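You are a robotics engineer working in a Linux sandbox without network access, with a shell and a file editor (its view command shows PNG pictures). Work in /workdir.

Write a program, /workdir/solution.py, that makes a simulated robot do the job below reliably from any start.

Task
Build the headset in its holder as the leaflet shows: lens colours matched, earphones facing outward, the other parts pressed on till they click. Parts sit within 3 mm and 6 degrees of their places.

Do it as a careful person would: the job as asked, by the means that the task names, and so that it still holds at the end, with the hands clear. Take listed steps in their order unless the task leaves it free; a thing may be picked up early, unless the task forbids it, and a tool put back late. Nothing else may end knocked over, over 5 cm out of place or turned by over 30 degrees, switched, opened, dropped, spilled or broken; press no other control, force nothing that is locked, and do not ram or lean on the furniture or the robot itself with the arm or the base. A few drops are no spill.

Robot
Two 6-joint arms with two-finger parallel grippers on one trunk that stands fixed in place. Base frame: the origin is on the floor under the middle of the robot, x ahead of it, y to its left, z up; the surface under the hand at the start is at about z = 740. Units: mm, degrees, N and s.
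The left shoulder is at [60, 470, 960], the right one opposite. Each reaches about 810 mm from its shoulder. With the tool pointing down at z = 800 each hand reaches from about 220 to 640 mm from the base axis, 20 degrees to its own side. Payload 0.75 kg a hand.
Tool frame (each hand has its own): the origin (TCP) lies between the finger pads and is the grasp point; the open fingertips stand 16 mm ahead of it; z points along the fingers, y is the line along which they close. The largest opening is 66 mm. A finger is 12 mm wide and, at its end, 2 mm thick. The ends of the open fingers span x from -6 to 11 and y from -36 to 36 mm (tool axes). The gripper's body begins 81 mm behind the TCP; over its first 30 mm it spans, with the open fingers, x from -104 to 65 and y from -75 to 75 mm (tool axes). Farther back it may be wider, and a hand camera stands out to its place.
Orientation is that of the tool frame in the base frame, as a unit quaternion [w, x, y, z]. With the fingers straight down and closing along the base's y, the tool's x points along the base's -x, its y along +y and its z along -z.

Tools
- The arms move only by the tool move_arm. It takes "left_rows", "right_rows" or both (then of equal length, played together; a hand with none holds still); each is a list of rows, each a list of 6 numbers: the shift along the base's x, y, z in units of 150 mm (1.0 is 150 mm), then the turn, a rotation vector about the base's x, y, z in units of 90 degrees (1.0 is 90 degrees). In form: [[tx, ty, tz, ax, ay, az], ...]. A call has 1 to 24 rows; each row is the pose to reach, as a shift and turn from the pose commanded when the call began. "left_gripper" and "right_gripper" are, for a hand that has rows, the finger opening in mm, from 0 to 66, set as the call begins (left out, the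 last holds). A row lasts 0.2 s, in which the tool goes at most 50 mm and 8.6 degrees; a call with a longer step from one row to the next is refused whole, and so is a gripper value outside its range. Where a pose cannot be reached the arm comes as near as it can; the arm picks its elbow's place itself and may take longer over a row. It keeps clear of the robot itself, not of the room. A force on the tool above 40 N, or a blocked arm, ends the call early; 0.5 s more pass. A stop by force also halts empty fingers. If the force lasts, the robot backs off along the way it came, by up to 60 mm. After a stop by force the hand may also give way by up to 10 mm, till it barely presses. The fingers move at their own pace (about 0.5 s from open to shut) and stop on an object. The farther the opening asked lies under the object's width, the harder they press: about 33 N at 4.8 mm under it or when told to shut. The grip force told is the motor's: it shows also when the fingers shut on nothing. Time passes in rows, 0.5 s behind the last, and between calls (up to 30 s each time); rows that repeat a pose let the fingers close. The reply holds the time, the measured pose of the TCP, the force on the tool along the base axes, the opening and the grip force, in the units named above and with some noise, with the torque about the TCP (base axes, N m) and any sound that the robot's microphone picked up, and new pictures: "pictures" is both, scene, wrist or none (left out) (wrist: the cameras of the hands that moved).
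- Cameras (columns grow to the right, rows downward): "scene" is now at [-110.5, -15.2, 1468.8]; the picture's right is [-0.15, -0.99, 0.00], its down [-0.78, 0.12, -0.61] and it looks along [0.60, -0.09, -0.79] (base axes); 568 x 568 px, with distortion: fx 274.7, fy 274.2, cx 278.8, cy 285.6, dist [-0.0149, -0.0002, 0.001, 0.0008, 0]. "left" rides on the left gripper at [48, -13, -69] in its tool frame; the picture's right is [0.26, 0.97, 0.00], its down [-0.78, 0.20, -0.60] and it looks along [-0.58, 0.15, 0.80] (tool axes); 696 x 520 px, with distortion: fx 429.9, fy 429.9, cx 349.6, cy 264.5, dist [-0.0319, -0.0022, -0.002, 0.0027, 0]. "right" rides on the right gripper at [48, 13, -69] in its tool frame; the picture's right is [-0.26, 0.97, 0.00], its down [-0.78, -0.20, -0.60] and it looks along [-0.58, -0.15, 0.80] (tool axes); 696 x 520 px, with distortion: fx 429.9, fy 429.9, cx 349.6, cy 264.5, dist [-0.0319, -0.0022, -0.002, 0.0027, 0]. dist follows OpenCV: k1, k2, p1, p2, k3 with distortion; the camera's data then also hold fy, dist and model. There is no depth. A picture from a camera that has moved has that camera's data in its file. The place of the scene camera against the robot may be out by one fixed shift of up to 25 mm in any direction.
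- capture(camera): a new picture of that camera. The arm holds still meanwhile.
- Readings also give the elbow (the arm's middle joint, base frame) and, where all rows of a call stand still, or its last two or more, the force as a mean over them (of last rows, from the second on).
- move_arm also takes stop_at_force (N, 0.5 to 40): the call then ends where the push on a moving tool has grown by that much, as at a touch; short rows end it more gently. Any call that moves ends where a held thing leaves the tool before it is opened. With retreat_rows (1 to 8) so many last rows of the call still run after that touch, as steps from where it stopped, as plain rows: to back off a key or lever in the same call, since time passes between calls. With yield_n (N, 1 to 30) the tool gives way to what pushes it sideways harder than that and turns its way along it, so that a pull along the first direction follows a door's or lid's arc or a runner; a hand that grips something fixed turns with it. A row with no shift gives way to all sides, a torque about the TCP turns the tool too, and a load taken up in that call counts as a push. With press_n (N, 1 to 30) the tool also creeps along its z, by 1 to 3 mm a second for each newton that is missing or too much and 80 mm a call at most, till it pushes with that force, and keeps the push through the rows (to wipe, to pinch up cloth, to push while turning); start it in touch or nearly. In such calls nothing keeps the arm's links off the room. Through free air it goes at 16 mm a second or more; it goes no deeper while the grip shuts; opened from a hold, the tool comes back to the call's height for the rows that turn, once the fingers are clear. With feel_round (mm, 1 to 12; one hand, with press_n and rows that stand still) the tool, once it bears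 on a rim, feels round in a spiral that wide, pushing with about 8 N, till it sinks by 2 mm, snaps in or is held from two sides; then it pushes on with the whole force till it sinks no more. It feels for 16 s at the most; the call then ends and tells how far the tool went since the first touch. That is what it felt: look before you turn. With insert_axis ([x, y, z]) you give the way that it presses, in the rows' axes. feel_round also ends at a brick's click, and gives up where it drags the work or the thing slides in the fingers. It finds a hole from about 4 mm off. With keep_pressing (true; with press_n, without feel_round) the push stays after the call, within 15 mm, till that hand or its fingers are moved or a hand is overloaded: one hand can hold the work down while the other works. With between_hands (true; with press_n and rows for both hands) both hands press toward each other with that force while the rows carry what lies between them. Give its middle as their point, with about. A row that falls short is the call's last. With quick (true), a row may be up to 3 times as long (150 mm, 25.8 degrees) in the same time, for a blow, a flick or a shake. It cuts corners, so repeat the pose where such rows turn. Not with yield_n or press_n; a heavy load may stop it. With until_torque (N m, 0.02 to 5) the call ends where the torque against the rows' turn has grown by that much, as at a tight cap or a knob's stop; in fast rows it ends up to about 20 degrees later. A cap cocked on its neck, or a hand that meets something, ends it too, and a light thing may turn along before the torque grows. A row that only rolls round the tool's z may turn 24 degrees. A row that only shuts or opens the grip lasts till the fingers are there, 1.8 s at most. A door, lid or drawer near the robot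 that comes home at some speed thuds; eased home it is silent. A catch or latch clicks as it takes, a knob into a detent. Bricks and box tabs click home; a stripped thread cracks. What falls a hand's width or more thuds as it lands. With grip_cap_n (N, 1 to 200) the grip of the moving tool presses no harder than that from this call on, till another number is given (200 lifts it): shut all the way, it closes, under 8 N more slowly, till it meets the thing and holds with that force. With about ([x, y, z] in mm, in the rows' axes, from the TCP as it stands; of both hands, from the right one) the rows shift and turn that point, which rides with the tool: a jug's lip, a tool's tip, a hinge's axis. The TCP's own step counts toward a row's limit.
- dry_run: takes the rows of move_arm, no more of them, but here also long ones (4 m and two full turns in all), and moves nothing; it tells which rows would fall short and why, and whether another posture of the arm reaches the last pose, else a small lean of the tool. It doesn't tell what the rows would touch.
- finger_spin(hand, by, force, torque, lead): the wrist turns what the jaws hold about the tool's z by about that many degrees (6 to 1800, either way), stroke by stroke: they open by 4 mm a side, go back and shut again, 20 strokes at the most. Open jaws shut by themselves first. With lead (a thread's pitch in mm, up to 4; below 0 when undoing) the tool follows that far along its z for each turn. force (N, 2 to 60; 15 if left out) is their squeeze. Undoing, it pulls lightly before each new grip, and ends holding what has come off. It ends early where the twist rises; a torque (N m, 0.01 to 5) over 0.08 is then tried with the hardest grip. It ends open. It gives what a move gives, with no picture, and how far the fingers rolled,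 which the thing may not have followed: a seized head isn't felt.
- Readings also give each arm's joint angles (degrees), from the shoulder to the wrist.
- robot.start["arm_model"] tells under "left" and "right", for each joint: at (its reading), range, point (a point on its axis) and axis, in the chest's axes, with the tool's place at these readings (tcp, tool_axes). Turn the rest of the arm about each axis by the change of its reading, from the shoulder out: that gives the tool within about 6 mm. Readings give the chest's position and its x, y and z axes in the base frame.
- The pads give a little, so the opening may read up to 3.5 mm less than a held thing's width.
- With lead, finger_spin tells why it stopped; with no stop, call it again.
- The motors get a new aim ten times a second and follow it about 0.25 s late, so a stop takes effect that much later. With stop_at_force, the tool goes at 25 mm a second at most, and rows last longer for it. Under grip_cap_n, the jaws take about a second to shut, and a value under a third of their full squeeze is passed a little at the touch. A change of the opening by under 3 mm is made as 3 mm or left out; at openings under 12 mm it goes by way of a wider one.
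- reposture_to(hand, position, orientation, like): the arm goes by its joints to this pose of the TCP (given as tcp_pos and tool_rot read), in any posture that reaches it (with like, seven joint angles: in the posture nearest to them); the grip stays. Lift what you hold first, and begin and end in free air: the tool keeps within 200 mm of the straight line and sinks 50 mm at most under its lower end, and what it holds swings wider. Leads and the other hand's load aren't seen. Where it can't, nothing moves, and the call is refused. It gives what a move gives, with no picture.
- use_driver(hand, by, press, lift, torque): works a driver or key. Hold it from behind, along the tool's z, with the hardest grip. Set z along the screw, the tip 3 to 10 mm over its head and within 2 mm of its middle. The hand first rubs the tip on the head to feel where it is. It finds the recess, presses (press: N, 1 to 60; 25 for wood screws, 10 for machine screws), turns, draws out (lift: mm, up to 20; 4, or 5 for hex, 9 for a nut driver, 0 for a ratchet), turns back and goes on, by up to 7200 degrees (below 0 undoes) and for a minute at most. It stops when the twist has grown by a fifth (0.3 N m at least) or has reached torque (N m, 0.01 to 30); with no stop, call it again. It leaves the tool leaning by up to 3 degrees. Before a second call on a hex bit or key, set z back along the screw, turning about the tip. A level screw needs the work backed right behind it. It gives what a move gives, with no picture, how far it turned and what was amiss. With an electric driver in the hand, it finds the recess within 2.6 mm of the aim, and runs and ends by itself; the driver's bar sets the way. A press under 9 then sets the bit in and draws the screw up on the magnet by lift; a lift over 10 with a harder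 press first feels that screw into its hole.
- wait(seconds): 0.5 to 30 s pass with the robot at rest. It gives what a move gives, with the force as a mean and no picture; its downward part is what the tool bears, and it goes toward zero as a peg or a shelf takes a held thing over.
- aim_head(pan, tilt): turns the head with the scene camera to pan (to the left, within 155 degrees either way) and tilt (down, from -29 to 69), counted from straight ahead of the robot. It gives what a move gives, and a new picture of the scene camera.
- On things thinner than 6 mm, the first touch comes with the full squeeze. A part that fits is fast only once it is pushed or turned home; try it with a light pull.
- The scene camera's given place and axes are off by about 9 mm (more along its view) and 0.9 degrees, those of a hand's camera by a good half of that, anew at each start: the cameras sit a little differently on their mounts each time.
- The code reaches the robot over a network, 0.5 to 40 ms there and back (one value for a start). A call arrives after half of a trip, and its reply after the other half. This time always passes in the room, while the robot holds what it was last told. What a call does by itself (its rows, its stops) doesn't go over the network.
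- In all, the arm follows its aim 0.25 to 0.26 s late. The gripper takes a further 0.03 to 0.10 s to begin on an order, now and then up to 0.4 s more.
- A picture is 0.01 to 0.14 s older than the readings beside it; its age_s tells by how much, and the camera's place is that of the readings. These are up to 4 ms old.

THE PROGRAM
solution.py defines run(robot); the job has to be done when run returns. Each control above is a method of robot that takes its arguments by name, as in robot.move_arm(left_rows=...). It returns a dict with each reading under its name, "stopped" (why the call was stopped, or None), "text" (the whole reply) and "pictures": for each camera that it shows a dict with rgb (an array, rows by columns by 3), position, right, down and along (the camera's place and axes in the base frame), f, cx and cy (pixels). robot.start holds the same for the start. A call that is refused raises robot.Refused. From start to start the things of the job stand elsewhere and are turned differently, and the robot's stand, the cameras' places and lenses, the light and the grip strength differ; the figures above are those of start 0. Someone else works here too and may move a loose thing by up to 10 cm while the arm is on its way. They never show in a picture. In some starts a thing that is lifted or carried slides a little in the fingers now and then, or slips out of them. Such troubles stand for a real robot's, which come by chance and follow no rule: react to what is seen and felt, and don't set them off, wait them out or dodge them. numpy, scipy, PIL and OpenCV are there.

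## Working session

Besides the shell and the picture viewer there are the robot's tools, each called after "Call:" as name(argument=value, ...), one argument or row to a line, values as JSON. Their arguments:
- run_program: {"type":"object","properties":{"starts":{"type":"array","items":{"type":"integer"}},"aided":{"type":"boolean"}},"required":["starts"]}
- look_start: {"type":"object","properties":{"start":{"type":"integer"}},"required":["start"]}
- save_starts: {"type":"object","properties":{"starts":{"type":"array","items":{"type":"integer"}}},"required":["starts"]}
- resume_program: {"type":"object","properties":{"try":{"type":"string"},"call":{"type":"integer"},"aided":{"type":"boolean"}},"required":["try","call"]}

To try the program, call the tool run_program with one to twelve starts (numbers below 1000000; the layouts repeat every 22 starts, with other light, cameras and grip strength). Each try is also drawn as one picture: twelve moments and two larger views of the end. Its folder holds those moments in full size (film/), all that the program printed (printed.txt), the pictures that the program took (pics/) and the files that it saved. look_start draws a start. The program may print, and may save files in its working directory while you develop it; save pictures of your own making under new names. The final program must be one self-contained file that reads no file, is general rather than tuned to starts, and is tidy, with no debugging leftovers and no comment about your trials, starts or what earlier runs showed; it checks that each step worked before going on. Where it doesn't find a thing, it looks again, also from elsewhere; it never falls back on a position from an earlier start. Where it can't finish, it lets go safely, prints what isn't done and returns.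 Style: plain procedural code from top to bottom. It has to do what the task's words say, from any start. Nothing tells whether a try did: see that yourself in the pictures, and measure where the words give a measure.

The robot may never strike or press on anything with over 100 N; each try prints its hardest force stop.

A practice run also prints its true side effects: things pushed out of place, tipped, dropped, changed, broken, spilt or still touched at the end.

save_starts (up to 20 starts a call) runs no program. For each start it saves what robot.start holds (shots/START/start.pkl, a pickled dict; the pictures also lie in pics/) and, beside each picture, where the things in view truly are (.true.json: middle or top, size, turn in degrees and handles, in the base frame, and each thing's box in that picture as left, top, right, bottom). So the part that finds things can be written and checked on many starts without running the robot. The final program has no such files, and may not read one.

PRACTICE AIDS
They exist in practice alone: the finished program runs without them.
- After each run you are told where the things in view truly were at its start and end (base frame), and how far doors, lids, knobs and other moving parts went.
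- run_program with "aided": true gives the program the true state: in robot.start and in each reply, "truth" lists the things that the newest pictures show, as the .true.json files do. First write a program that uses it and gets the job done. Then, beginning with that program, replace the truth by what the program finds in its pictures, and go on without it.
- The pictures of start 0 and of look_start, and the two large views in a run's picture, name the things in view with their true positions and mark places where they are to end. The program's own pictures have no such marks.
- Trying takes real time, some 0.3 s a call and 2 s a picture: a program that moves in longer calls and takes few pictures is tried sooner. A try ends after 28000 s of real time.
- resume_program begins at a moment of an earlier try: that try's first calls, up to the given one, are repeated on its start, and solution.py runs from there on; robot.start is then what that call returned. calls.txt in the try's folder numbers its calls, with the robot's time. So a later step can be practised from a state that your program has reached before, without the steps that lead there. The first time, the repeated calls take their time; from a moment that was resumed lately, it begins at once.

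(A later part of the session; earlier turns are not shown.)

```bash
cd /workdir && sed -n 440,950p solution.py
```

```text
# ---------------------------------------------------------------- the arms

HANDS = ("left", "right")
SHOULDER = {"left": np.array([60, 470, 960.0]), "right": np.array([60, -470, 960.0])}
MIRROR = {"left": np.array([-1, 1, 1, -1, 1, -1]), "right": np.ones(6)}
UPPER_ARM, FOREARM, HAND_LENGTH, ELBOW_BEND = 305.94, 300.0, 199.7, 11.31


def links(hand, q):
    """The frames of the six joints and of the tool, counted from the shoulder."""
    q = q * MIRROR[hand]
    steps = [turn("z", q[0]), turn("y", q[1] + ELBOW_BEND), pose(UPPER_ARM * Z) @ turn("y", q[2] - ELBOW_BEND),
             pose(FOREARM * Z) @ turn("z", q[3]), turn("y", q[4]), turn("z", q[5]), pose(HAND_LENGTH * Z)]
    return np.array(list(itertools.accumulate(steps, np.matmul)))


def read_pose(hand, q):
    """The pose that the robot tells for these joint angles."""
    return pose(SHOULDER[hand]) @ links(hand, q)[6]


def joint_slopes(hand, q, point=None):
    """The nudge of the tool, or of a point that rides with it, for one degree at each joint."""
    frames = links(hand, q)
    axes = frames[range(6), :3, [2, 1, 1, 2, 1, 2]] * MIRROR[hand][:, None]
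    lever = (frames[6, :3, 3] if point is None else point) - frames[:6, :3, 3]
    return np.c_[np.radians(np.cross(axes, lever)), axes].T


def angles_for(hand, T):
    """Joint angles for one or many tool poses counted from the shoulder; out of reach, the elbow is straight."""
    wrist = T[..., :3, 3] - HAND_LENGTH * T[..., :3, 2]
    d = np.clip(norm(wrist), 50, UPPER_ARM + FOREARM - 0.1)
    swing, slope = np.arctan2(wrist[..., 1], wrist[..., 0]), np.arctan2(norm(wrist[..., :2]), wrist[..., 2])
    upper = slope - np.arccos((UPPER_ARM ** 2 + d ** 2 - FOREARM ** 2) / (2 * UPPER_ARM * d))
    fore = slope + np.arccos((FOREARM ** 2 + d ** 2 - UPPER_ARM ** 2) / (2 * FOREARM * d))
    c, s, cf, sf = np.cos(swing), np.sin(swing), np.cos(fore), np.sin(fore)
    W = np.stack([c * cf, s * cf, -sf, -s, c, 0 * c, c * sf, s * sf, cf], -1).reshape(c.shape + (3, 3)) @ T[..., :3, :3]
    q = np.stack([swing, upper, fore - upper, np.arctan2(W[..., 1, 2], W[..., 0, 2]), np.arccos(np.clip(W[..., 2, 2], -1, 1)),
                  np.arctan2(W[..., 2, 1], -W[..., 2, 0])], -1)
    return (np.degrees(q) + [0, -ELBOW_BEND, ELBOW_BEND, 0, 0, 0]) * MIRROR[hand]


def sag(hand, q):
    """Degrees by which the arm's own weight pulls each joint off its command."""
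    frames = links(hand, q)
    weights = [(2, 7.85, 0.7 * frames[2, :3, 3]), (3, 7.36, apply(frames[2], 0.55 * FOREARM * Z)),
               (5, 1.18, apply(frames[5], 45 * Z)), (6, 7.06, apply(frames[5], [-8, 0, 95]))]
    torque = sum(-np.degrees(joint_slopes(hand, q, point)[2]) * newtons / 1000 * (np.arange(6) < carried_by)
                 for carried_by, newtons, point in weights)
    return torque * [0, 0.135, 0.135, 0.9, 0.5, 0]


def resting_aim(hand, q):
    """The commanded pose with which an arm rests at these joint angles, as at the start and after a stop."""
    return read_pose(hand, q - sag(hand, q))


def told_pose(reply, hand):
    return pose(reply[f"{hand}_tcp_pos"], Rotation.from_quat(np.roll(reply[f"{hand}_tool_rot"], -1)).as_matrix())


def told_angles(reply, hand):
    """The joint angles, sharpened with the more finely told pose of the tool."""
    q = np.delete(reply[f"{hand}_joint angles"], 2)
    scale = np.array([0.08] * 3 + [0.04] * 3)
    slopes = np.vstack([joint_slopes(hand, q) / scale[:, None], np.eye(6) / 0.04])
    return q + np.linalg.lstsq(slopes, np.r_[between(read_pose(hand, q), told_pose(reply, hand)) / scale, np.zeros(6)], rcond=None)[0]


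# ---------------------------------------------------------------- what is believed: one Kalman filter over all poses

FRAMES = [hand + kind for hand in HANDS for kind in (" base", "", " camera")] + ["scene camera", *MODELS]
SLOT = {name: slice(6 * i, 6 * i + 6) for i, name in enumerate(FRAMES + [hand + " joints" for hand in HANDS])}
STATES = 6 * len(SLOT)
DRIFT = np.array([0.5] * 3 + [0.1] * 3)
BELIEF = {}
ARM = {}
PUT_DOWN = set()  # parts that lie as a hand has left them


def believe(name, parent, T, spread):
    """Starts a frame anew: its pose in its parent, and the doubt about it (mm and degrees)."""
    BELIEF["parent"][name], BELIEF["pose"][name] = parent, T
    BELIEF["cov"][SLOT[name]] = BELIEF["cov"][:, SLOT[name]] = 0
    doubt(name, spread)


def doubt(name, spread, pivot=None):
    """Adds doubt about a frame: shifts along its parent's axes, and turns about its origin or a pivot."""
    slopes = np.diag(np.array(spread, float))
    if pivot is not None:
        slopes = carried(slopes, pose(pivot), BELIEF["pose"][name])
    BELIEF["cov"][SLOT[name], SLOT[name]] += slopes @ slopes.T


def forget(name):
    BELIEF["parent"].pop(name, None)
    PUT_DOWN.discard(name)


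def known():
    return [name for name in MODELS if name in BELIEF["parent"]]


def loose_parts():
    return [name for name in known() if name in PARTS and BELIEF["parent"][name] is None]


def carried(slopes, source, target):
    """Slopes of a frame's nudge, turned into those of another frame that rides with it."""
    return np.vstack([slopes[:3] + np.radians(np.cross(slopes[3:].T, target[:3, 3] - source[:3, 3])).T, slopes[3:]])


def turned(T, slopes):
    return np.vstack([T[:3, :3] @ slopes[:3], T[:3, :3] @ slopes[3:]])


def frame(name):
    """A frame's pose in the room, and the slopes of its nudge with the filter's states."""
    if name is None:
        return np.eye(4), np.zeros((6, STATES))
    above, slopes = frame(BELIEF["parent"][name])
    if name in HANDS:
        q, base = ARM[name]["q"] + BELIEF["joints"][name], above
        above = base @ links(name, q)[6]
        slopes = carried(slopes, base, above)
        slopes[:, SLOT[name + " joints"]] = turned(base, joint_slopes(name, q))
    T = above @ BELIEF["pose"][name]
    slopes = carried(slopes, above, T)
    slopes[:, SLOT[name]] = turned(above, np.eye(6))
    return T, slopes


def where(name):
    return frame(name)[0]


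def relative(name, other):
    """The pose of one frame in another, and its slopes."""
    (T, slopes), (O, others) = frame(name), frame(other)
    return inv(O) @ T, turned(inv(O), slopes - carried(others, O, T))


def attach(name, parent, spread):
    """Lets a thing ride with another frame from now on."""
    change = np.eye(STATES)
    BELIEF["pose"][name], change[SLOT[name]] = relative(name, parent)
    BELIEF["parent"][name], BELIEF["cov"] = parent, change @ BELIEF["cov"] @ change.T
    doubt(name, spread)


def moved_by(hand, travel):
    """What the arm's model leaves unexplained changes slowly along the hand's way."""
    kept, slot = np.exp(-travel / 300), SLOT[hand]
    BELIEF["pose"][hand] = nudged(np.eye(4), kept * between(np.eye(4), BELIEF["pose"][hand]))
    BELIEF["cov"][slot] *= kept
    BELIEF["cov"][:, slot] *= kept
    doubt(hand, DRIFT * np.sqrt(1.02 - kept ** 2))


def shift_belief(start, step):
    BELIEF["pose"] = {name: nudged(T, step[SLOT[name]]) for name, T in start["pose"].items()}
    BELIEF["joints"] = {hand: q + step[SLOT[hand + " joints"]] for hand, q in start["joints"].items()}


def weigh(cov, slopes, weight, misses):
    """The filter's step and new covariance after some measurements."""
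    cov = np.linalg.solve(np.eye(STATES) + cov @ (slopes.T * weight) @ slopes, cov)
    return cov @ (slopes.T @ (weight * misses)), (cov + cov.T) / 2


def constrain(name, other, wanted, spread):
    """Takes in that a frame has a certain pose in another, within some spread."""
    T, slopes = relative(name, other)
    step, BELIEF["cov"] = weigh(BELIEF["cov"], slopes, 1 / np.square(spread, dtype=float), between(T, wanted))
    shift_belief(BELIEF, step)


def begin_belief(start):
    BELIEF.update(parent={}, pose={}, joints={}, cov=np.zeros((STATES, STATES)))
    for hand in HANDS:
        q = told_angles(start, hand)
        ARM[hand] = {"q": q, "width": start[f"{hand}_gripper_width"], "aim": resting_aim(hand, q), "bias": np.zeros(6), "push": 0.0}
        BELIEF["joints"][hand] = np.zeros(6)
        doubt(hand + " joints", [1, 1, 1, 2, 2, 2])
        believe(hand + " base", None, pose(SHOULDER[hand]), [4, 4, 4, 0.3, 0.3, 0.3])
        believe(hand, hand + " base", np.eye(4), DRIFT)
        believe(hand + " camera", hand, inv(told_pose(start, hand)) @ prepare(start["pictures"][hand])["told"], [5, 5, 5, 0.5, 0.5, 0.5])


def tool_at(hand, q):
    """Where the tool truly is when the joints read so."""
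    return BELIEF["pose"][hand + " base"] @ links(hand, q + BELIEF["joints"][hand])[6] @ BELIEF["pose"][hand]


def reading_for(hand, T):
    """What the joints read when the tool truly has this pose."""
    return angles_for(hand, inv(BELIEF["pose"][hand + " base"]) @ T @ inv(BELIEF["pose"][hand])) - BELIEF["joints"][hand]


# ---------------------------------------------------------------- measuring in pictures

FITS = 0.42  # the share of a thing's outline that has to show where it is believed to be


@functools.lru_cache(maxsize=64)
def fingers_model(width):
    return shape(*[(FINGER_BLACK, points * [1, side, 1] + side * width / 2 * Y) for side in (1, -1) for points in FINGER])


def arm_solids(hand):
    """The fingers, the palm and the forearm, each with its pose."""
    forearm = where(hand + " base") @ links(hand, ARM[hand]["q"] + BELIEF["joints"][hand])[3]
    return [(fingers_model(round(ARM[hand]["width"], 1)), where(hand)), (PALM, where(hand)), (FOREARM_MODEL, forearm)]


def scene_of(camera):
    """Names of all that may show in a camera's picture, and their models with poses in the camera."""
    to_camera = inv(where(camera))
    members = [("table", TABLE_TOP, pose(where("body")[:3, 3] if known() else 0))] + [(name, MODELS[name], where(name)) for name in known()]
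    for hand in HANDS:
        members += [(hand, *solid) for solid in arm_solids(hand)[:1 if camera == hand + " camera" else 3]]
    return [m[0] for m in members], [(model, to_camera @ T) for _, model, T in members], to_camera[:3, 2]


def outline_slopes(view, camera, names):
    """The outline points of the named things, and the slopes of their places with the filter's states."""
    members, scene, up = scene_of(camera)
    edges = outline(view, scene, up, [members.index(name) for name in names])
    slopes, owned = np.zeros((len(edges["owner"]), STATES)), {}
    for name in names:
        owned[name] = own = edges["owner"] == members.index(name)
        T, moves = relative(name, camera)
        slopes[own] = pixel_slopes(view, T, edges["points"][own], edges["normal"][own]) @ moves
    return edges, slopes, owned


def unsure(slopes, cov):
    """How many pixels an outline may be off."""
    return np.sqrt(((slopes @ cov) * slopes).sum() / max(len(slopes), 1))


def best_draw(view, edges, slopes, cov):
    """The shifts of an outline's points for the best of many poses drawn from the belief."""
    spread = unsure(slopes, cov)
    shifts, alike = edge_matches(view, edges, int(min(3.5 * spread, 80)))
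    values, vectors = np.linalg.eigh(slopes @ cov @ slopes.T)
    draws = np.random.default_rng(0).normal(size=(3000, 6))
    predicted = 1.2 * draws * np.sqrt(np.abs(values[-6:])) @ vectors[:, -6:].T
    score = (alike ** 3 * np.exp(-0.5 * ((shifts - predicted[..., None]) / (1 + spread / 6)) ** 2)).max(2).mean(1)
    return predicted[np.argmax(score - 0.002 * (draws ** 2).sum(1))]


def without_swell(rows, weight, edges, owned):
    """Measurements of outlines, less what it would explain if a small part were drawn a little too wide or narrow all round."""
    for own in (own for name, own in owned.items() if own.any() and name in SMALL):
        outward = np.sign(((edges["pixels"][own] - edges["pixels"][own].mean(0)) * edges["normal"][own]).sum(1))
        total = weight[own].sum() + 1e-9
        rows[own] -= (1 - (1 + 0.7 ** 2 * total) ** -0.5) * np.outer(outward, outward * weight[own] @ rows[own] / total)
    return rows


def fit_picture(view, camera, names):
    """Pulls the belief onto the edges in a picture; tells for each thing in view which share of its outline fits."""
    start, step, rough = dict(BELIEF), np.zeros(STATES), BELIEF["cov"]
    edges, slopes, owned = outline_slopes(view, camera, names)
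    names = sorted((name for name in names if owned[name].sum() >= 12), key=lambda name: -owned[name].sum())
    if not names:
        return {}
    for name, sliding in itertools.product(names, (True, False)):
        own = owned[name]
        spread, mine = unsure(slopes[own], rough), {key: value[own] for key, value in edges.items()}
        if spread < 4 or own.sum() < 12 or sliding and name in HANDS:
            continue
        if sliding:
            asked = mine["normal"] @ best_shift(view, mine, min(4 * spread, 90), 2 + (spread > 12))[0]
        else:
            asked = best_draw(view, mine, slopes[own], rough)
        change, rough = weigh(rough, slopes[own], np.full(own.sum(), (0.15 if sliding else 0.4) / own.sum()), asked)
        step += change
        shift_belief(start, step)
        edges, slopes, owned = outline_slopes(view, camera, names)
    widest = max(unsure(slopes[own], rough) for own in owned.values())
    for reach in (20, 12, 6, 3)[int(widest < 3) + int(widest < 1):]:
        if len(slopes) < 12:
            return dict.fromkeys(names, 0.0)
        shifts, alike = edge_matches(view, edges, reach)
        drawn = slopes @ step
        share = sum(own / (1 + own.sum() / 60) for own in owned.values())
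        for spread in np.maximum(reach / np.array([2, 3, 4]), 1):
            asked, trust = pull(shifts, alike, slopes @ step - drawn, spread)
            weight = trust * share / (0.3 + 0.4 * spread) ** 2
            rows = without_swell(np.c_[slopes, asked + drawn], weight, edges, owned)
            step, BELIEF["cov"] = weigh(start["cov"], rows[:, :-1], weight, rows[:, -1])
        shift_belief(start, step)
        if reach > 3:
            edges, slopes, owned = outline_slopes(view, camera, names)
    return {name: float(trust[own].sum() / max(own.sum(), 12)) for name, own in owned.items()}


def observe(view, camera, names):
    """Takes in a picture, leaving out the things that don't fit it; tells how well each thing in view fits."""
    before, failed = copy.deepcopy(BELIEF), {}
    while True:
        fits = fit_picture(view, camera, [name for name in names if name not in failed]) if len(failed) < len(names) else {}
        bad = {name: fit for name, fit in fits.items() if fit < min(FITS, min(fits.values()) + 0.1)}
        if not bad:
            return {**fits, **failed}
        failed.update(bad)
        BELIEF.update(copy.deepcopy(before))


# ---------------------------------------------------------------- finding things on the table

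REGION = (200.0, 860.0, -620.0, 520.0)
WORK_AREA = np.array([(-256, -520), (400, 366)])
MISTAKEN = {name: [] for name in PARTS}
MISSED = dict.fromkeys(MODELS, 0)


def colour_features(rgb):
    """How dark, light, blue and orange some colours are; all four are zero for the wood of the table."""
    total = rgb.sum(-1) + 20
    warm, red = (rgb[..., 0] - rgb[..., 2]) / total, (rgb[..., 0] - rgb[..., 1]) / total
    blue, orange = np.clip((-warm - 0.05) / 0.1, 0, 1), np.clip((red - 0.14) / 0.08, 0, 1)
    plain = np.clip(np.maximum((0.12 - warm) / 0.06, (200 - total) / 60), 0, 1) * (1 - blue) * (1 - orange)
    shade = np.pi / 2 * np.clip(np.log(total / 130) / np.log(480 / 130), 0, 1)
    return np.stack([plain * np.cos(shade), plain * np.sin(shade), blue, orange], -1).astype(np.float32)


def survey_picture(view, camera):
    """Adds to a view its colour features, with the light taken out by the table's colour, and what is already explained."""
    rgb = cv2.GaussianBlur(view["rgb"], (0, 0), 0.6)
    total = rgb.sum(-1) + 20
    wood = rgb[((rgb[..., 0] - rgb[..., 2]) / total > 0.07) & ((rgb[..., 0] - rgb[..., 1]) / total < 0.11) & (total > 170)]
    view["features"] = colour_features(rgb * WOOD / (np.median(wood, axis=0) if len(wood) > 2000 else WOOD))
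    _, scene, up = scene_of(camera)
    grid = np.stack(np.meshgrid(*(np.arange(0, n, 4.0) for n in view["size"])), -1)
    taken = (cast(view, scene[1:], up, grid.reshape(-1, 2))[1] >= 0).reshape(grid.shape[:2]).astype(np.uint8)
    taken = cv2.resize(taken, tuple(view["size"]), interpolation=cv2.INTER_NEAREST)
    view["free"] = 1.0 - cv2.dilate(taken, np.ones((7, 7))).astype(np.float32)
    view["features"] *= view["free"][..., None]
    view["small"] = {}


def from_above(view, C, image, height, cell):
    """An image laid out on a level plane over the region of the work, and the places of its cells."""
    x, y = np.meshgrid(np.arange(*REGION[:2], cell), np.arange(*REGION[2:], cell), indexing="ij")
    places = np.stack([x, y, np.full(x.shape, height)], -1)
    pixels = project(view, apply(inv(C), places)).astype(np.float32)
    return cv2.remap(image, np.clip(pixels, -9, 9999), None, cv2.INTER_LINEAR), places


def in_work_area(places):
    local = places[..., :2] - where("body")[:2, 3]
    return ((local > WORK_AREA[0]) & (local < WORK_AREA[1])).all(-1)


def likely_places(view, C, model, height):
    """The few places where the picture shows a patch of about the model's size and colour."""
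    radius = np.sort(np.ptp(model["points"], axis=0))[1:].mean() / 2
    look = sum(colour_features(0.85 * s["colour"]) * np.sort(np.ptp(s["points"], axis=0))[1:].prod() for s in model["solids"])
    image, places = from_above(view, C, view["features"] @ (look / norm(look)).astype(np.float32), height, max(2.0, radius / 10))
    sigma = 0.7 * min(radius / 2, 10)
    patch = cv2.GaussianBlur(image, (0, 0), sigma) - 0.8 * cv2.GaussianBlur(image, (0, 0), 2 * sigma)
    peaks = (patch == cv2.dilate(patch, np.ones((9, 9)))) & (patch > 0.06)
    if "body" in known():
        peaks &= in_work_area(places)
    return places[peaks][np.argsort(-patch[peaks])[:8]]


def overlap(view, C, model, T, reach):
    """Slides a model's silhouette about in the picture; gives its best likeness (0 to 1) and its pose there."""
    in_camera = inv(C) @ T
    corners = project(view, apply(in_camera, model["points"]))
    stride = max(1, int(np.ptp(corners, axis=0).max() / 30))
    low, high = (corners.min(0) / stride).astype(int) - 4, (corners.max(0) / stride).astype(int) + 5
    if (high < 0).any() or (low * stride > view["size"]).any() or stride > 30:
        return 0.0, T
    grid = (np.stack(np.meshgrid(np.arange(low[0], high[0]), np.arange(low[1], high[1])), -1) + 0.5) * stride - 0.5
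    _, owner, colour = cast(view, [(model, in_camera)], C[2, :3], grid.reshape(-1, 2))
    drawn = cv2.GaussianBlur(colour_features(colour).reshape(*grid.shape[:2], 4), (0, 0), 0.6)
    window = cv2.dilate((owner >= 0).reshape(grid.shape[:2]).astype(np.float32), np.ones((7, 7)))
    if stride not in view["small"]:
        small = cv2.blur(view["features"], (stride, stride))[stride // 2::stride, stride // 2::stride]
        view["small"][stride] = np.pad(small, ((80, 80), (80, 80), (0, 0)))
    n = int(np.clip(reach * view["f"][0] / in_camera[2, 3] / stride, 2, 30))
    field = view["small"][stride][low[1] - n + 80:high[1] + n + 80, low[0] - n + 80:high[0] + n + 80]
    both = cv2.matchTemplate((field ** 2).sum(2), window, cv2.TM_CCORR) + (drawn ** 2).sum() + 1
    score = 2 * cv2.matchTemplate(field, drawn, cv2.TM_CCORR) / both
    y, x = np.unravel_index(score.argmax(), score.shape)
    centre = apply(T, model["points"]).mean(0)
    ray = C[:3, :3] @ rays(view, project(view, apply(inv(C), centre)) + np.array([x - n, y - n]) * stride)
    return float(score[y, x]), pose(C[:3, 3] + ray * (centre[2] - C[2, 3]) / ray[2] - centre) @ T


def guesses(view, C, name, ways_up, place):
    """The few likeliest poses of a thing that lies on the table about some place, each with its likeness to the picture."""
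    model, found = MODELS[name], []
    for rest in ways_up:
        centre, size = middle(name, rest), np.ptp(apply(rest, model["points"]), axis=0).max()
        tried = [overlap(view, C, model, pose([*place[:2], TABLE]) @ turn("z", yaw) @ pose(-centre * [1, 1, 0]) @ rest, 0.45 * size)
                 for yaw in ([0] if alike_all_round(name, rest) else range(0, 360, 15))]
        for k, (score, T) in enumerate(tried):
            if score > 0.3 and score >= max(tried[k - 1][0], tried[(k + 1) % len(tried)][0]):
                found.append(max((overlap(view, C, model, nudged(T, np.r_[0, 0, 0, 0, 0, yaw]), 0.15 * size)
                                  for yaw in ([0] if alike_all_round(name, rest) else (-5, 0, 5))), key=first))
    return sorted(found, key=first, reverse=True)[:3 + len(ways_up)]


def alike_all_round(name, T):
    return name in PARTS and PARTS[name]["round"] and abs(T[2, 2]) > 0.95


def rests(name):
    return [rest for rest, _ in PARTS[name]["rests"]]


def middle(name, T):
    points = MODELS[name]["points"]
    return apply(T, (points.min(0) + points.max(0)) / 2)


def lay(name, camera, T):
    """Believes that a thing lies on the table, about where a camera shows it; close by another thing, it may lean on that."""
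    leaning = name in SMALL and clearance(placed(T, MODELS[name]["points"] @ np.eye(3, 4)), obstacles(name), 0) < 3
    believe(name, camera, inv(where(camera)) @ T, [0] * 6)
    attach(name, None, [4, 4, 0, 0, 0, 0 if alike_all_round(name, T) else 5])
    doubt(name, [0, 0, 4, 9, 9, 0])
    constrain(name, None, T, [1e3, 1e3, 1.5, 9, 9, 1e3] if leaning else [1e3, 1e3, 0.2, 0.3, 0.3, 1e3])


def colour_shows(view, camera, name):
    """Whether the picture has blue or orange where a lens part should have it."""
    T = relative(name, camera)[0]
    corners = project(view, apply(T, MODELS[name]["points"]))
    pixels = np.stack(np.meshgrid(*np.linspace(corners.min(0), corners.max(0), 50).T), -1).reshape(-1, 2)
    colour = cast(view, [(MODELS[name], T)], where(camera)[2, :3], pixels)[2]
    drawn = colour_features(colour)[:, 2:] * (colour.max(1, keepdims=True) > 60)
    return (drawn * sample(view["features"], pixels[None])[0, :, 2:]).sum() > 0.25 * drawn.sum() + 15


def identify(view, camera, name, ways_up):
    """Tries guesses at a thing's pose against the picture's edges; gives the best score and pose for each likely place."""
    C, before, found = where(camera), copy.deepcopy(BELIEF), []
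    places = likely_places(view, C, MODELS[name], TABLE + middle(name, ways_up[0])[2])
    by_place = sorted(filter(None, (guesses(view, C, name, ways_up, place) for place in places)), key=lambda some: -some[0][0])
    for some in by_place[:4]:
        best = (0.0, some[0][1])
        for T in (T for score, T in some if score > max(0.4, some[0][0] - 0.1, by_place[0][0][0] - 0.25)):
            lay(name, camera, T)
            fit = fit_picture(view, camera, [name]).get(name, 0.0)
            if fit > FITS and ("lens" not in name or colour_shows(view, camera, name)):
                best = max(best, (overlap(view, where(camera), MODELS[name], where(name), 0)[0] * np.sqrt(fit), where(name)), key=first)
            BELIEF.update(copy.deepcopy(before))
        found.append(best)
    return found


def spot_parts(view, camera, names, any_way_up=False):
    """Adds to the belief those of the named parts that a picture shows clearly enough; a later picture has to confirm them.
    Small ones have to show more clearly, and so has any part at a place where it was wrongly seen before."""
    survey_picture(view, camera)
    found = [(score, T, name) for name in names if name not in known()
             for score, T in identify(view, camera, name, rests(name)[:None if any_way_up else 1]) if in_work_area(middle(name, T))]
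    taken = []
    for score, T, name in sorted(found, key=first, reverse=True):
        mistakes = sum(norm(middle(name, T) - place) < 20 for place in MISTAKEN[name])
        enough = (0.68 - 0.08 * any_way_up if name in SMALL else 0.42) + 0.05 * mistakes
        if score > enough and name not in known() and all(norm(middle(name, T) - place) > 25 for place in taken):
            lay(name, camera, T)
            fit_picture(view, camera, [name])
            taken.append(middle(name, T))
            MISSED[name] = 2


def lies_turned_round(view, camera, name):
    """Whether a loose part fits a picture better when turned round; if so, that is believed from now on."""
    before, T, tried = copy.deepcopy(BELIEF), where(name), []
    centre = pose(middle(name, T))
    for yaw in (0, 180):
        lay(name, camera, centre @ turn("z", yaw) @ inv(centre) @ T)
        tried.append((fit_picture(view, camera, [name]).get(name, 0), copy.deepcopy(BELIEF)))
        BELIEF.update(copy.deepcopy(before))
    if tried[1][0] > 1.07 * tried[0][0]:
        BELIEF.update(tried[1][1])
    return tried[1][0] > 1.07 * tried[0][0]


def find_leaflet(view, camera):
    """The leaflet leans somewhere behind the body: a light sheet with bare table before and beside its foot."""
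    along, up = np.linspace(-200, 200, 15), np.array([8, 25, 45, 70])
    inside = [(0, y, 8) for y in along] + [(0, y, z) for y in (-203, 203) for z in up]
    outside = [(0, y, -10) for y in along] + [(0, y, z) for y in (-220, 220) for z in up]
    marks = apply(LEAFLET_LEAN, inside + outside)
    light = np.where(view["free"] > 0, view["features"][..., 1], 0.5).astype(np.float32)
    feet = np.stack(np.meshgrid(np.arange(70, 380, 5), np.arange(-260, 260, 8), [0]), -1).reshape(-1, 1, 3)
    best = (0.0, None)
    for yaw in range(-30, 31, 2):
        seen = sample(light, project(view, apply(relative("body", camera)[0], feet + apply(turn("z", yaw), marks))))
        score = seen[:, :len(inside)].mean(1) - seen[:, len(inside):].mean(1)
        best = max(best, (score.max(), pose(feet[score.argmax(), 0]) @ turn("z", yaw)), key=first)
    if best[0] > 0.25:
        believe("leaflet", "body", best[1], [0] * 6)


# ---------------------------------------------------------------- room to move
```

```bash
cd /workdir && sed -n 950,1385p solution.py
```

```text
ROOMY = 12.0
ROBOT_PLATE = shape((DARK, box(-200, 185, -620, 620, 600, 840)))
NEXT_WORKPLACE = shape((DARK, box(30, 320, -1200, -470, 0, 70)), (DARK, box(290, 450, -1200, -540, 0, 275)))
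LOWEST = np.array([-100, -60, 29, -165, 14, -168])
HIGHEST = np.array([100, 68, 165, 165, 121, 168])
EASE, AT_LIMIT = np.array([10, 8, 42, 40, 18, 15]), np.array([1, 1, 2.5, 1, 1.5, 1])


def other(hand):
    return HANDS[1 - HANDS.index(hand)]


def held_by(hand):
    return next((name for name in PARTS if BELIEF["parent"].get(name) == hand), None)


def shut_hand():
    """Points on the shut hand: x, y, z, the room that each needs, and to which side it moves as the fingers open."""
    points = []
    for back in (0, 3, 7, 12, 18, 25, 33, 43, 54, 65, 78):
        low, high = max(-0.5 - 0.353 * back, -23), 9.5 + 0.205 * back + 7 * (back > 50)
        for y in {0.095 * back + 0.9, min(0.9 + 0.425 * back, 18.3 + 0.095 * back)}:
            points += [(x, side * y, 15.4 - back, 0.05 * back, side) for x in np.linspace(low, high, 3 + back // 18) for side in (1, -1)]
    points += [(x, y, z, 12, 0) for x in (-16, 3, 22) for y in np.linspace(-69, 69, 9) for z in (-86, -105)]
    points += [(x, y, z, 17, 0) for x, z in ((54, -76), (45, -100), (-40, -112), (-65, -118), (-93, -107), (-95, -122)) for y in (-13, 13)]
    return np.array(points + [(0, 0, z, 42, 0) for z in (-135, -165, -200)])


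SHUT_HAND = shut_hand()


def hand_points(width):
    return SHUT_HAND[:, :4] + np.multiply.outer(np.minimum(width, 66) / 2, np.outer(SHUT_HAND[:, 4], [0, 1, 0, 0]))


def skin(model, radius):
    """Points along a model's edges, with the room that they need."""
    points = np.vstack([np.linspace(a, b, 2 + int(norm(b - a) / 10)) for a, b, _, _ in model["edges"]])
    points = points[np.unique((points / 6).round(), axis=0, return_index=True)[1]]
    return np.c_[points, np.full(len(points), radius)]


def placed(T, points):
    """Points with radii, brought to many poses."""
    moved = points[..., :3] @ np.swapaxes(T[..., :3, :3], -1, -2) + T[..., None, :3, 3]
    return np.concatenate([moved, np.broadcast_to(points[..., 3:], moved.shape[:-1] + (1,))], -1)


def arm_points(hand, T, points):
    """The given points of the hand at many tool poses, and points along the forearm."""
    q = np.radians(angles_for(hand, pose(-SHOULDER[hand]) @ T) * MIRROR[hand] + [0, ELBOW_BEND, 0, 0, 0, 0])
    swing, upper = q[..., 0], q[..., 1]
    elbow = SHOULDER[hand] + UPPER_ARM * np.stack([np.cos(swing) * np.sin(upper), np.sin(swing) * np.sin(upper), np.cos(upper)], -1)
    forearm = np.linspace(T[..., :3, 3] - HAND_LENGTH * T[..., :3, 2], elbow, 7, axis=-2)
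    return np.concatenate([placed(T, points), np.concatenate([forearm, np.full(forearm.shape[:-1] + (1,), 42)], -1)], -2)


def clearance(points, solids, floor=TABLE):
    """The least gap that each set of points leaves to the table and to some models; no more than ROOMY."""
    flat = points.reshape(-1, 4)
    gap = np.minimum(flat[:, 2] - floor - flat[:, 3], ROOMY)
    low, high = (flat[:, :3] - flat[:, 3:] - ROOMY).T.copy(), (flat[:, :3] + flat[:, 3:] + ROOMY).T.copy()
    for model, T in solids:
        corners = apply(T, model["points"])
        near = np.flatnonzero(low[2] < corners[:, 2].max())
        for axis in (0, 1):
            near = near[(low[axis, near] < corners[:, axis].max()) & (high[axis, near] > corners[:, axis].min())]
        local = np.c_[apply(inv(T), flat[near, :3]), np.ones(len(near))]
        for solid in model["solids"] if len(near) else ():
            distance = (solid["planes"] @ local.T).max(0)
            if solid["hole"] is not None:
                distance = np.maximum(distance, -(solid["hole"] @ local.T).max(0))
            gap[near] = np.minimum(gap[near], distance - flat[near, 3])
    return gap.reshape(points.shape[:-1]).min(-1)


def obstacles(*but):
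    """The known things, but for some; the robot's own plate; and the other kit that stands on the table to the right."""
    fixed = [(ROBOT_PLATE, np.eye(4))] + ([(NEXT_WORKPLACE, where("body"))] if known() else [])
    return [(MODELS[name], where(name)) for name in known() if name not in but] + fixed


def strain(hand, T):
    """How awkward some tool poses are for an arm; infinite where it can't take them."""
    q = reading_for(hand, T)
    margin = np.minimum(q - LOWEST, HIGHEST - q)
    return np.where((margin > 0).all(-1), np.maximum(1 - margin / EASE, 0) ** 2 @ AT_LIMIT, np.inf)


def nearest_reading(hand, T):
    """Joint angles for a tool pose; beyond the arm's limits, the fingertips keep their place and the tool leans."""
    q, weights = reading_for(hand, T), np.array([1, 1, 1, 0.3, 0.3, 0.3])
    free = (LOWEST - 2 < q) & (q < HIGHEST)
    for _ in range(0 if free.all() else 8):
        q = np.clip(q, LOWEST - 2, HIGHEST)
        slopes = joint_slopes(hand, q, apply(links(hand, q)[6], PAD))[:, free] * weights[:, None]
        q[free] += np.clip(np.linalg.lstsq(slopes, between(tool_at(hand, q) @ pose(PAD), T @ pose(PAD)) * weights, rcond=0.01)[0], -8, 8)
    return np.clip(q, LOWEST - 2, HIGHEST)


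# ---------------------------------------------------------------- where to look from

SIGHT = pose(rot=turn("x", 9)[:3, :3])
VIEWS = np.array([turn("z", around) @ turn("y", 180 - slant) @ turn("z", roll)
                  for around in range(0, 360, 15) for slant in range(8, 90, 9) for roll in range(0, 360, 20)])


def viewpoint(hand, point, distance, slant, unlike=()):
    """A tool pose from which the hand's camera sees a point: about so far from straight down, and not along the directions in unlike."""
    ahead = VIEWS[:, :3, 2]
    T = pose(point) @ VIEWS @ pose(-distance * Z) @ inv(SIGHT) @ inv(BELIEF["pose"][hand + " camera"])
    cost = strain(hand, T) + ((np.degrees(np.arccos(-ahead[:, 2])) - slant) / 20) ** 2 + norm(reading_for(hand, T) - ARM[hand]["q"]) / 120
    cost += sum(3 * np.maximum(np.abs(ahead @ direction) - 0.3, 0) ** 2 / 0.49 for direction in unlike)
    order = np.argsort(cost)[:np.isfinite(cost).sum()]
    solids = obstacles(held_by(hand)) + arm_solids(other(hand))
    for chosen in np.split(order, range(150, len(order), 150))[:6] if len(order) else ():
        free = clearance(arm_points(hand, T[chosen], hand_points(66) + [0, 0, 0, 22]), solids) > 5
        line = point - ahead[chosen, None] * np.linspace(30, distance, 20)[:, None]
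        blocked = clearance(np.concatenate([line, np.full(line.shape[:2] + (1,), 0.0)], -1), solids) < 8
        if free.any():
            return T[chosen[free][np.argmin((cost[chosen] + 4 * blocked)[free])]]
    return None


# ---------------------------------------------------------------- how to take a part and where to bring it

OPEN_TO_TAKE, OPEN_TO_LEAVE, HOVER = 14.0, 8.0, 55.0
EASY = 6.0  # up to this cost, a part goes straight to its place
BARE = {}  # the outline of the area in which the parts were found
TRIED = []  # grasps tried since a part was last moved well
BLOCKED = []  # places where a part didn't come down


def backed_off(tools, distance):
    return tools @ pose(-distance * Z)


def ease(hand, name, poses, rise):
    """How awkward each grasp of a part is in some poses that differ only in place and heading, leaving other things aside."""
    part = PARTS[name]
    points = placed(poses[0] @ part["grasps"], hand_points(part["widths"]))
    able = (points[..., 2] - points[..., 3]).min(1) > TABLE - 1
    tools = poses[:, None] @ part["grasps"][able]
    cost = np.full((len(poses), len(able)), np.inf)
    lean = np.degrees(np.arccos(np.clip(-tools[..., 2, 2], -1, 1)))
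    nearby = np.maximum(strain(hand, pose(rise * Z) @ tools), strain(hand, backed_off(tools, HOVER / 2)))
    cost[:, able] = np.maximum(strain(hand, tools), nearby / 2) + np.minimum((lean / 50) ** 2, 2)
    return cost + part["costs"] / 2


def room(hand, name, T, solids, rise=HOVER, opening=OPEN_TO_TAKE):
    """The cost of each grasp of a part in one pose, with what little room some solids leave."""
    part = PARTS[name]
    cost = ease(hand, name, T[None], rise)[0]
    tight = np.zeros(len(cost))
    for back, wider in ((0, opening), (0, 0), (15, opening), (35, opening), (HOVER, opening)):
        able = np.flatnonzero(np.isfinite(cost + tight))
        points = arm_points(hand, backed_off(T @ part["grasps"][able], back), hand_points(part["widths"][able] + wider))
        gap = clearance(points, solids, TABLE - 3)
        if wider:
            gap = np.minimum(gap, clearance(points, [(MODELS[name], T)], 0) + 3)
        tight[able] = np.maximum(tight[able], np.where(gap > 1.5, (np.maximum(7 - gap, 0) / 3.5) ** 2, np.inf))
    return cost + tight


def obstacles_by_then(name, *but):
    """What will be in the way when it is a part's turn."""
    earlier = list(PARTS)[:list(PARTS).index(name)]
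    return obstacles(name, *earlier, *but) + [(MODELS[built], where("body") @ PARTS[built]["goal"]) for built in earlier]


def on_table(places, margin):
    """Whether places lie amid where the parts lay at first, or no more than some margin outside."""
    return (places[..., :2] @ BARE["planes"][:, :2].T + BARE["planes"][:, 2]).max(-1) < margin


def behind_body(places, margin):
    """Whether places lie behind the body, as seen from the robot, or within some margin of there."""
    local = apply(inv(where("body")), places)
    return (local[..., 0] > 65 - margin) & (np.abs(local[..., 1]) < 165 + margin)


def free_poses(name, rest, solids, yaws=range(0, 360, 15)):
    """Poses on the bare table, amid where the parts lay, in which a part may be set down; and how crowded it is there."""
    places = np.stack(np.meshgrid(np.arange(290, 640, 30), np.arange(-420, 400, 30), [TABLE]), -1).reshape(-1, 3)
    places = places[on_table(places, 0) & ~behind_body(places, 30) & (norm(places[:, None] - np.reshape(BLOCKED, (-1, 3))) > 70).all(1)]
    rest = pose(-middle(name, rest) * [1, 1, 0]) @ rest
    poses = np.array([pose(place) for place in places])[:, None] @ np.array([turn("z", yaw) @ rest for yaw in yaws])
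    outline_points = placed(poses, MODELS[name]["points"][::1 + len(MODELS[name]["points"]) // 40] @ np.eye(3, 4))
    free = clearance(outline_points, solids, 0) > 11
    crowded = sum(clearance(np.c_[places + 8 * Z, np.full(len(places), radius)][:, None], solids, 0) < 0 for radius in (30, 50, 75))
    return poses[free], np.broadcast_to(0.4 * crowded[:, None], free.shape)[free]


def next_move(name, now, early=False):
    """The first move of the easiest way to bring a part from amid some solids to its place, if need be with stops on the table
    (early: with one at least). Gives the way's cost, the hand, the grasp's index, and the frame and pose to leave the part in."""
    part, twins, then = PARTS[name], PARTS[name]["twins"], obstacles_by_then(name)
    takes = np.array([room(hand, name, where(name), now) for hand in HANDS])
    for hand, index in (entry[1:] for entry in TRIED if entry[0] == name):
        takes[HANDS.index(hand)] += 1.5 * (np.abs(part["grasps"] - part["grasps"][index]).max((1, 2)) < 2)
    fits = 1.5 * np.array([room(hand, name, where("body") @ part["goal"], then, part["depth"] + 25, OPEN_TO_LEAVE) for hand in HANDS])
    poses, risks, costs = [part["goal"][None]], [[0]], [fits[None]]
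    for rest, risk in part["rests"] if early or (takes + fits[:, twins].min(1)).min() > EASY else ():
        yaws = [0] if alike_all_round(name, rest) else range(0, 360, 15)
        some, crowded = free_poses(name, rest, now + then, yaws) if np.isfinite(risk) else ((), ())
        if len(some):
            poses.append(some)
            risks.append(risk + crowded)
            costs.append(np.stack([ease(hand, name, some, HOVER) for hand in HANDS], 1))
    poses, risks, costs = np.concatenate(poses), np.concatenate(risks), np.concatenate(costs).astype(np.float32)
    checked = {0}
    while True:
        onward = np.r_[0, np.full(len(poses) - 1, np.inf)].astype(np.float32)
        for _ in range(3):
            holding = (costs + onward[:, None, None]).min(0)[:, twins].min(1)
            onward[1:] = risks[1:] + (costs[1:] + holding).min((1, 2))
        way, taking = [], takes
        while len(way) < 5 and (not way or way[-1][-1]):
            leaving = costs + np.r_[np.inf if early and not way else 0, onward[1:]].astype(np.float32)[:, None, None]
            total = taking[:, None] + leaving.min(0)[:, twins]
            h, k, index = np.unravel_index(total.argmin(), total.shape)
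            way.append((total.min(), h, k, index, leaving[:, h, twins[k, index]].argmin()))
            taking = costs[way[-1][-1]]
        cost, h, k, index, stop = way[0]
        unchecked = {move[-1] for move in way} - checked
        if not unchecked or not np.isfinite(cost):
            return cost, HANDS[h], index, None if stop else "body", poses[stop] @ turn("z", 360 * k / len(twins))
        for stop in unchecked:
            costs[stop] = [room(hand, name, poses[stop], now + then) for hand in HANDS]
            alike = norm(poses[:, :3, 3] - poses[stop, :3, 3]) < 10
            risks[alike] += 0.2 * (np.arange(len(poses)) != stop)[alike]
        checked |= unchecked


# ---------------------------------------------------------------- moving and looking

FRICTION = np.array([0.3, 0.6, 0.35, 0.2, 0.15, 0.4])
SOFTNESS = np.array([0.65, 0.2, 0.2, 1.3, 0.75, 1.3])
LEARNING = np.array([0.4, 0.5, 0.4, 0.25, 0.25, 0.25])
JOINT_RANGES = np.array([(-173, -102, 17, -173, 4, -173), (173, 69.5, 176, 173, 125, 173)])
PARKED = np.array([-5, -15, 100, 0, 90, 0.0])
HEARD = {"clicks": 0, "pops": 0}


class Trouble(Exception):
    """A step went wrong, in a way after which another try makes sense."""


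def listen(reply):
    """Counts the parts that have clicked home and not popped out again."""
    sounds = reply.get("heard") or ""
    HEARD["pops"] += sounds.count("pop")
    HEARD["clicks"] += sounds.count("snap") - sounds.count("pop")
    return reply


def clicked(name):
    return name in CLICKING[:max(HEARD["clicks"], 0)]


def take_in(reply):
    """Notes the readings of a reply. A held cushion is squashed as a whole, as much as its wall between the fingers."""
    listen(reply)
    for hand in HANDS:
        q = told_angles(reply, hand)
        travel = norm(between(read_pose(hand, q), read_pose(hand, ARM[hand]["q"])) * [1, 1, 1, 3, 3, 3])
        ARM[hand].update(q=q, width=reply[f"{hand}_gripper_width"], force=np.array(reply[f"{hand}_ft_force"]))
        if travel > 0.5:
            moved_by(hand, travel)
        if held_by(hand) == "face cushion":
            held, squash = BELIEF["pose"]["face cushion"], np.diag([1, np.clip((ARM[hand]["width"] + 1) / 12, 0.6, 1), 1, 1])
            MODELS["face cushion"] = cushion_model(inv(held) @ squash @ held)
    return reply


def play(robot, hand, commands, width=None, **options):
    """Sends joint commands to an arm, one a row. After a stop, both arms are commanded to stay where they are.
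    A push that falls short goes on, so it is no reason to break off."""
    for sent in range(0, len(commands), 24):
        aims = [read_pose(hand, np.clip(q, *JOINT_RANGES)) for q in commands[sent:sent + 24]]
        rows = [(between(ARM[hand]["aim"], aim) / [150, 150, 150, 90, 90, 90]).tolist() for aim in aims]
        grip = {} if width is None else {f"{hand}_gripper": float(width)}
        reply = take_in(robot.move_arm(**{f"{hand}_rows": rows}, **grip, **options))
        fell_short = "short by" in reply["text"] and not ARM[hand]["push"]
        ARM[hand].update(aim=aims[-1], push=0.0)
        if reply["stopped"] or fell_short:
            for halted in HANDS if reply["stopped"] else [hand]:
                ARM[halted].update(aim=resting_aim(halted, ARM[halted]["q"]), push=0.0)
            raise Trouble(f"the {hand} arm stopped: {reply['stopped'] or 'out of reach'}")
    return reply


def commanded(hand):
    return angles_for(hand, pose(-SHOULDER[hand]) @ ARM[hand]["aim"])


def command_for(hand, q, heading):
    """The joint command that makes an arm come to rest at some angles, when its joints get there in certain directions."""
    return q - sag(hand, q) + ARM[hand]["bias"] + FRICTION * np.clip(heading / 0.12, -1, 1)


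def steps_along(hand, stations, shift=46.0, angle=8.0):
    """Joint angles on straight lines between some stations, close enough for one row each."""
    steps = []
    for a, b in zip(stations, stations[1:]):
        fine = [read_pose(hand, q) for q in np.linspace(a, b, 9)]
        longest = max(max(norm(d[:3]) / shift, norm(d[3:]) / angle) for d in map(between, fine, fine[1:]))
        steps += list(np.linspace(a, b, 1 + int(np.ceil(8 * longest)))[1:])
    return steps


def detours(hand, q):
    """Stations by which an arm may leave some joint angles: none, with a raised shoulder, with the tool lifted or drawn back."""
    raised = [[q - lift * np.eye(6)[1]] for lift in (10, 22, 40)]
    lifted = [nearest_reading(hand, pose(height * Z) @ tool_at(hand, q)) for height in (60, 130)]
    return [[], raised[0], raised[1], lifted[:1], raised[2], lifted, [nearest_reading(hand, backed_off(tool_at(hand, q), 45))]]


def free_way(hand, goal):
    """Stations on a way to some joint angles that leaves ever more room, the farther it is from its ends."""
    start, held = ARM[hand]["q"], held_by(hand)
    points = hand_points(round(ARM[hand]["width"]))
    if held:
        points = np.vstack([points, placed(BELIEF["pose"][held], skin(PARTS[held]["model"], 3))])
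    solids, ways = obstacles(held) + arm_solids(other(hand)), []
    leaving, arriving = detours(hand, start), detours(hand, goal)
    for i, k in sorted(itertools.product(range(len(leaving)), repeat=2), key=sum):
        stations = [start, *leaving[i], *arriving[k][::-1], goal]
        T = np.array([tool_at(hand, q) for q in [start] + steps_along(hand, stations, 14, 5)])
        from_ends = norm(T[:, None, :3, 3] - T[[0, -1], :3, 3])
        swept, margins = arm_points(hand, T, points), np.minimum(from_ends.min(1) / 4, 20)
        swept[..., 3] += margins[:, None]
        spare = clearance(swept, solids)
        spare -= np.minimum(spare[[0, -1]], 5)[from_ends.argmin(1)]
        ways.append((spare.min(), (spare + margins).min(), stations))
        if spare.min() >= -0.5:
            break
    _, gap, stations = max(ways, key=first)
    if gap < -8:
        raise Trouble(f"the {hand} arm has no free way")
    return stations


def travel(robot, hand, goal, width=None):
    """Brings an arm to some joint angles, over the things that are in the way. The fingers are set first, where they have room."""
    if width is not None and abs(width - ARM[hand]["width"]) > 2:
        gaps = clearance(placed(where(hand), hand_points(np.linspace(ARM[hand]["width"], width, 6))), obstacles())
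        if gaps.min() < min(gaps[0] - 1, 4):
            park(robot, hand)
        grip(robot, hand, width)
    stations = free_way(hand, goal)
    ARM[hand]["bias"] *= np.exp(-norm(goal - stations[0]) / 60)
    commands = steps_along(hand, [commanded(hand)] + [command_for(hand, b, b - a) for a, b in zip(stations, stations[1:])])
    play(robot, hand, commands + commands[-1:] or [commanded(hand)])


def glide(robot, hand, T, pace=15.0, width=None, free=True):
    """Moves a hand in a straight line; in free air, learns from how far it ends off."""
    start = where(hand)
    way = between(start, T)
    count = 1 + int(max(norm(way[:3]) / pace, norm(way[3:]) / 6))
    path = [nearest_reading(hand, nudged(start, way * k / count)) for k in range(count + 1)]
    commands = [command_for(hand, b, (b - a) * count) for a, b in zip(path, path[1:])]
    reply = play(robot, hand, steps_along(hand, [commanded(hand)] + commands + commands[-1:]) + commands[-1:], width)
    if free:
        ARM[hand]["bias"] += LEARNING * np.clip(path[-1] - ARM[hand]["q"], -1, 1)
    return reply


def bear(robot, hand, tools, forces, point):
    """Leads a hand through some poses, one a row, while a point that rides with it pushes with some forces."""
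    path, commands = [nearest_reading(hand, tool) for tool in tools], []
    for before, q, force in zip([ARM[hand]["q"], *path], path, forces):
        slopes = joint_slopes(hand, q, apply(links(hand, q)[6], point))
        sinking = np.linalg.solve(slopes, np.r_[0, 0, -1, 0, 0, 0])
        commands.append(command_for(hand, q, 4 * (q - before) + sinking) + SOFTNESS * np.degrees(slopes[:3].T @ force) / 1000)
    play(robot, hand, steps_along(hand, [commanded(hand)] + commands) + commands[-1:])
    ARM[hand]["push"] = -forces[-1][2]


def settle(robot, hand, T, tolerance, tries=4):
    """Glides to a pose, and tries again until the fingertips are near enough."""
    for _ in range(tries):
        glide(robot, hand, T)
        if norm(apply(where(hand), PAD) - apply(T, PAD)) < tolerance:
            break


def parked(hand):
    return norm(ARM[hand]["q"] - PARKED) < 5


def park(robot, hand):
    """Brings an arm out of the way. If it comes to rest far off even there, in free air, its command was not as believed."""
    if not parked(hand):
        travel(robot, hand, PARKED)
    if not parked(hand):
        ARM[hand]["aim"] = resting_aim(hand, ARM[hand]["q"])


def grip(robot, hand, width, **options):
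    return play(robot, hand, [commanded(hand)], width, **options)


def snap(robot, hand):
    return prepare(listen(robot.capture(camera=hand))["pictures"][hand])


def in_sight():
    return [name for name in known() if name != "leaflet"]


def look(robot, hand):
    """Takes a picture with a hand's camera and takes in what it shows; gives the view and how well each thing in it fits.
    Counts how often a thing hasn't shown where it should since it last did."""
    view = snap(robot, hand)
    fits = observe(view, hand + " camera", in_sight())
    for name, fit in fits.items():
        MISSED[name] = 0 if fit > 0.5 else MISSED[name] + (fit < 0.2)
    return view, fits


def turn_to(robot, hand, point, distance, slant, unlike=()):
    """Moves a hand so that its camera sees a point between the open fingers; tells whether it could."""
    T = viewpoint(hand, np.array(point, float), distance, slant, unlike)
    if T is not None:
        travel(robot, hand, nearest_reading(hand, T), 66)
    return T is not None


# ---------------------------------------------------------------- getting to know the place


def find_body(robot):
```

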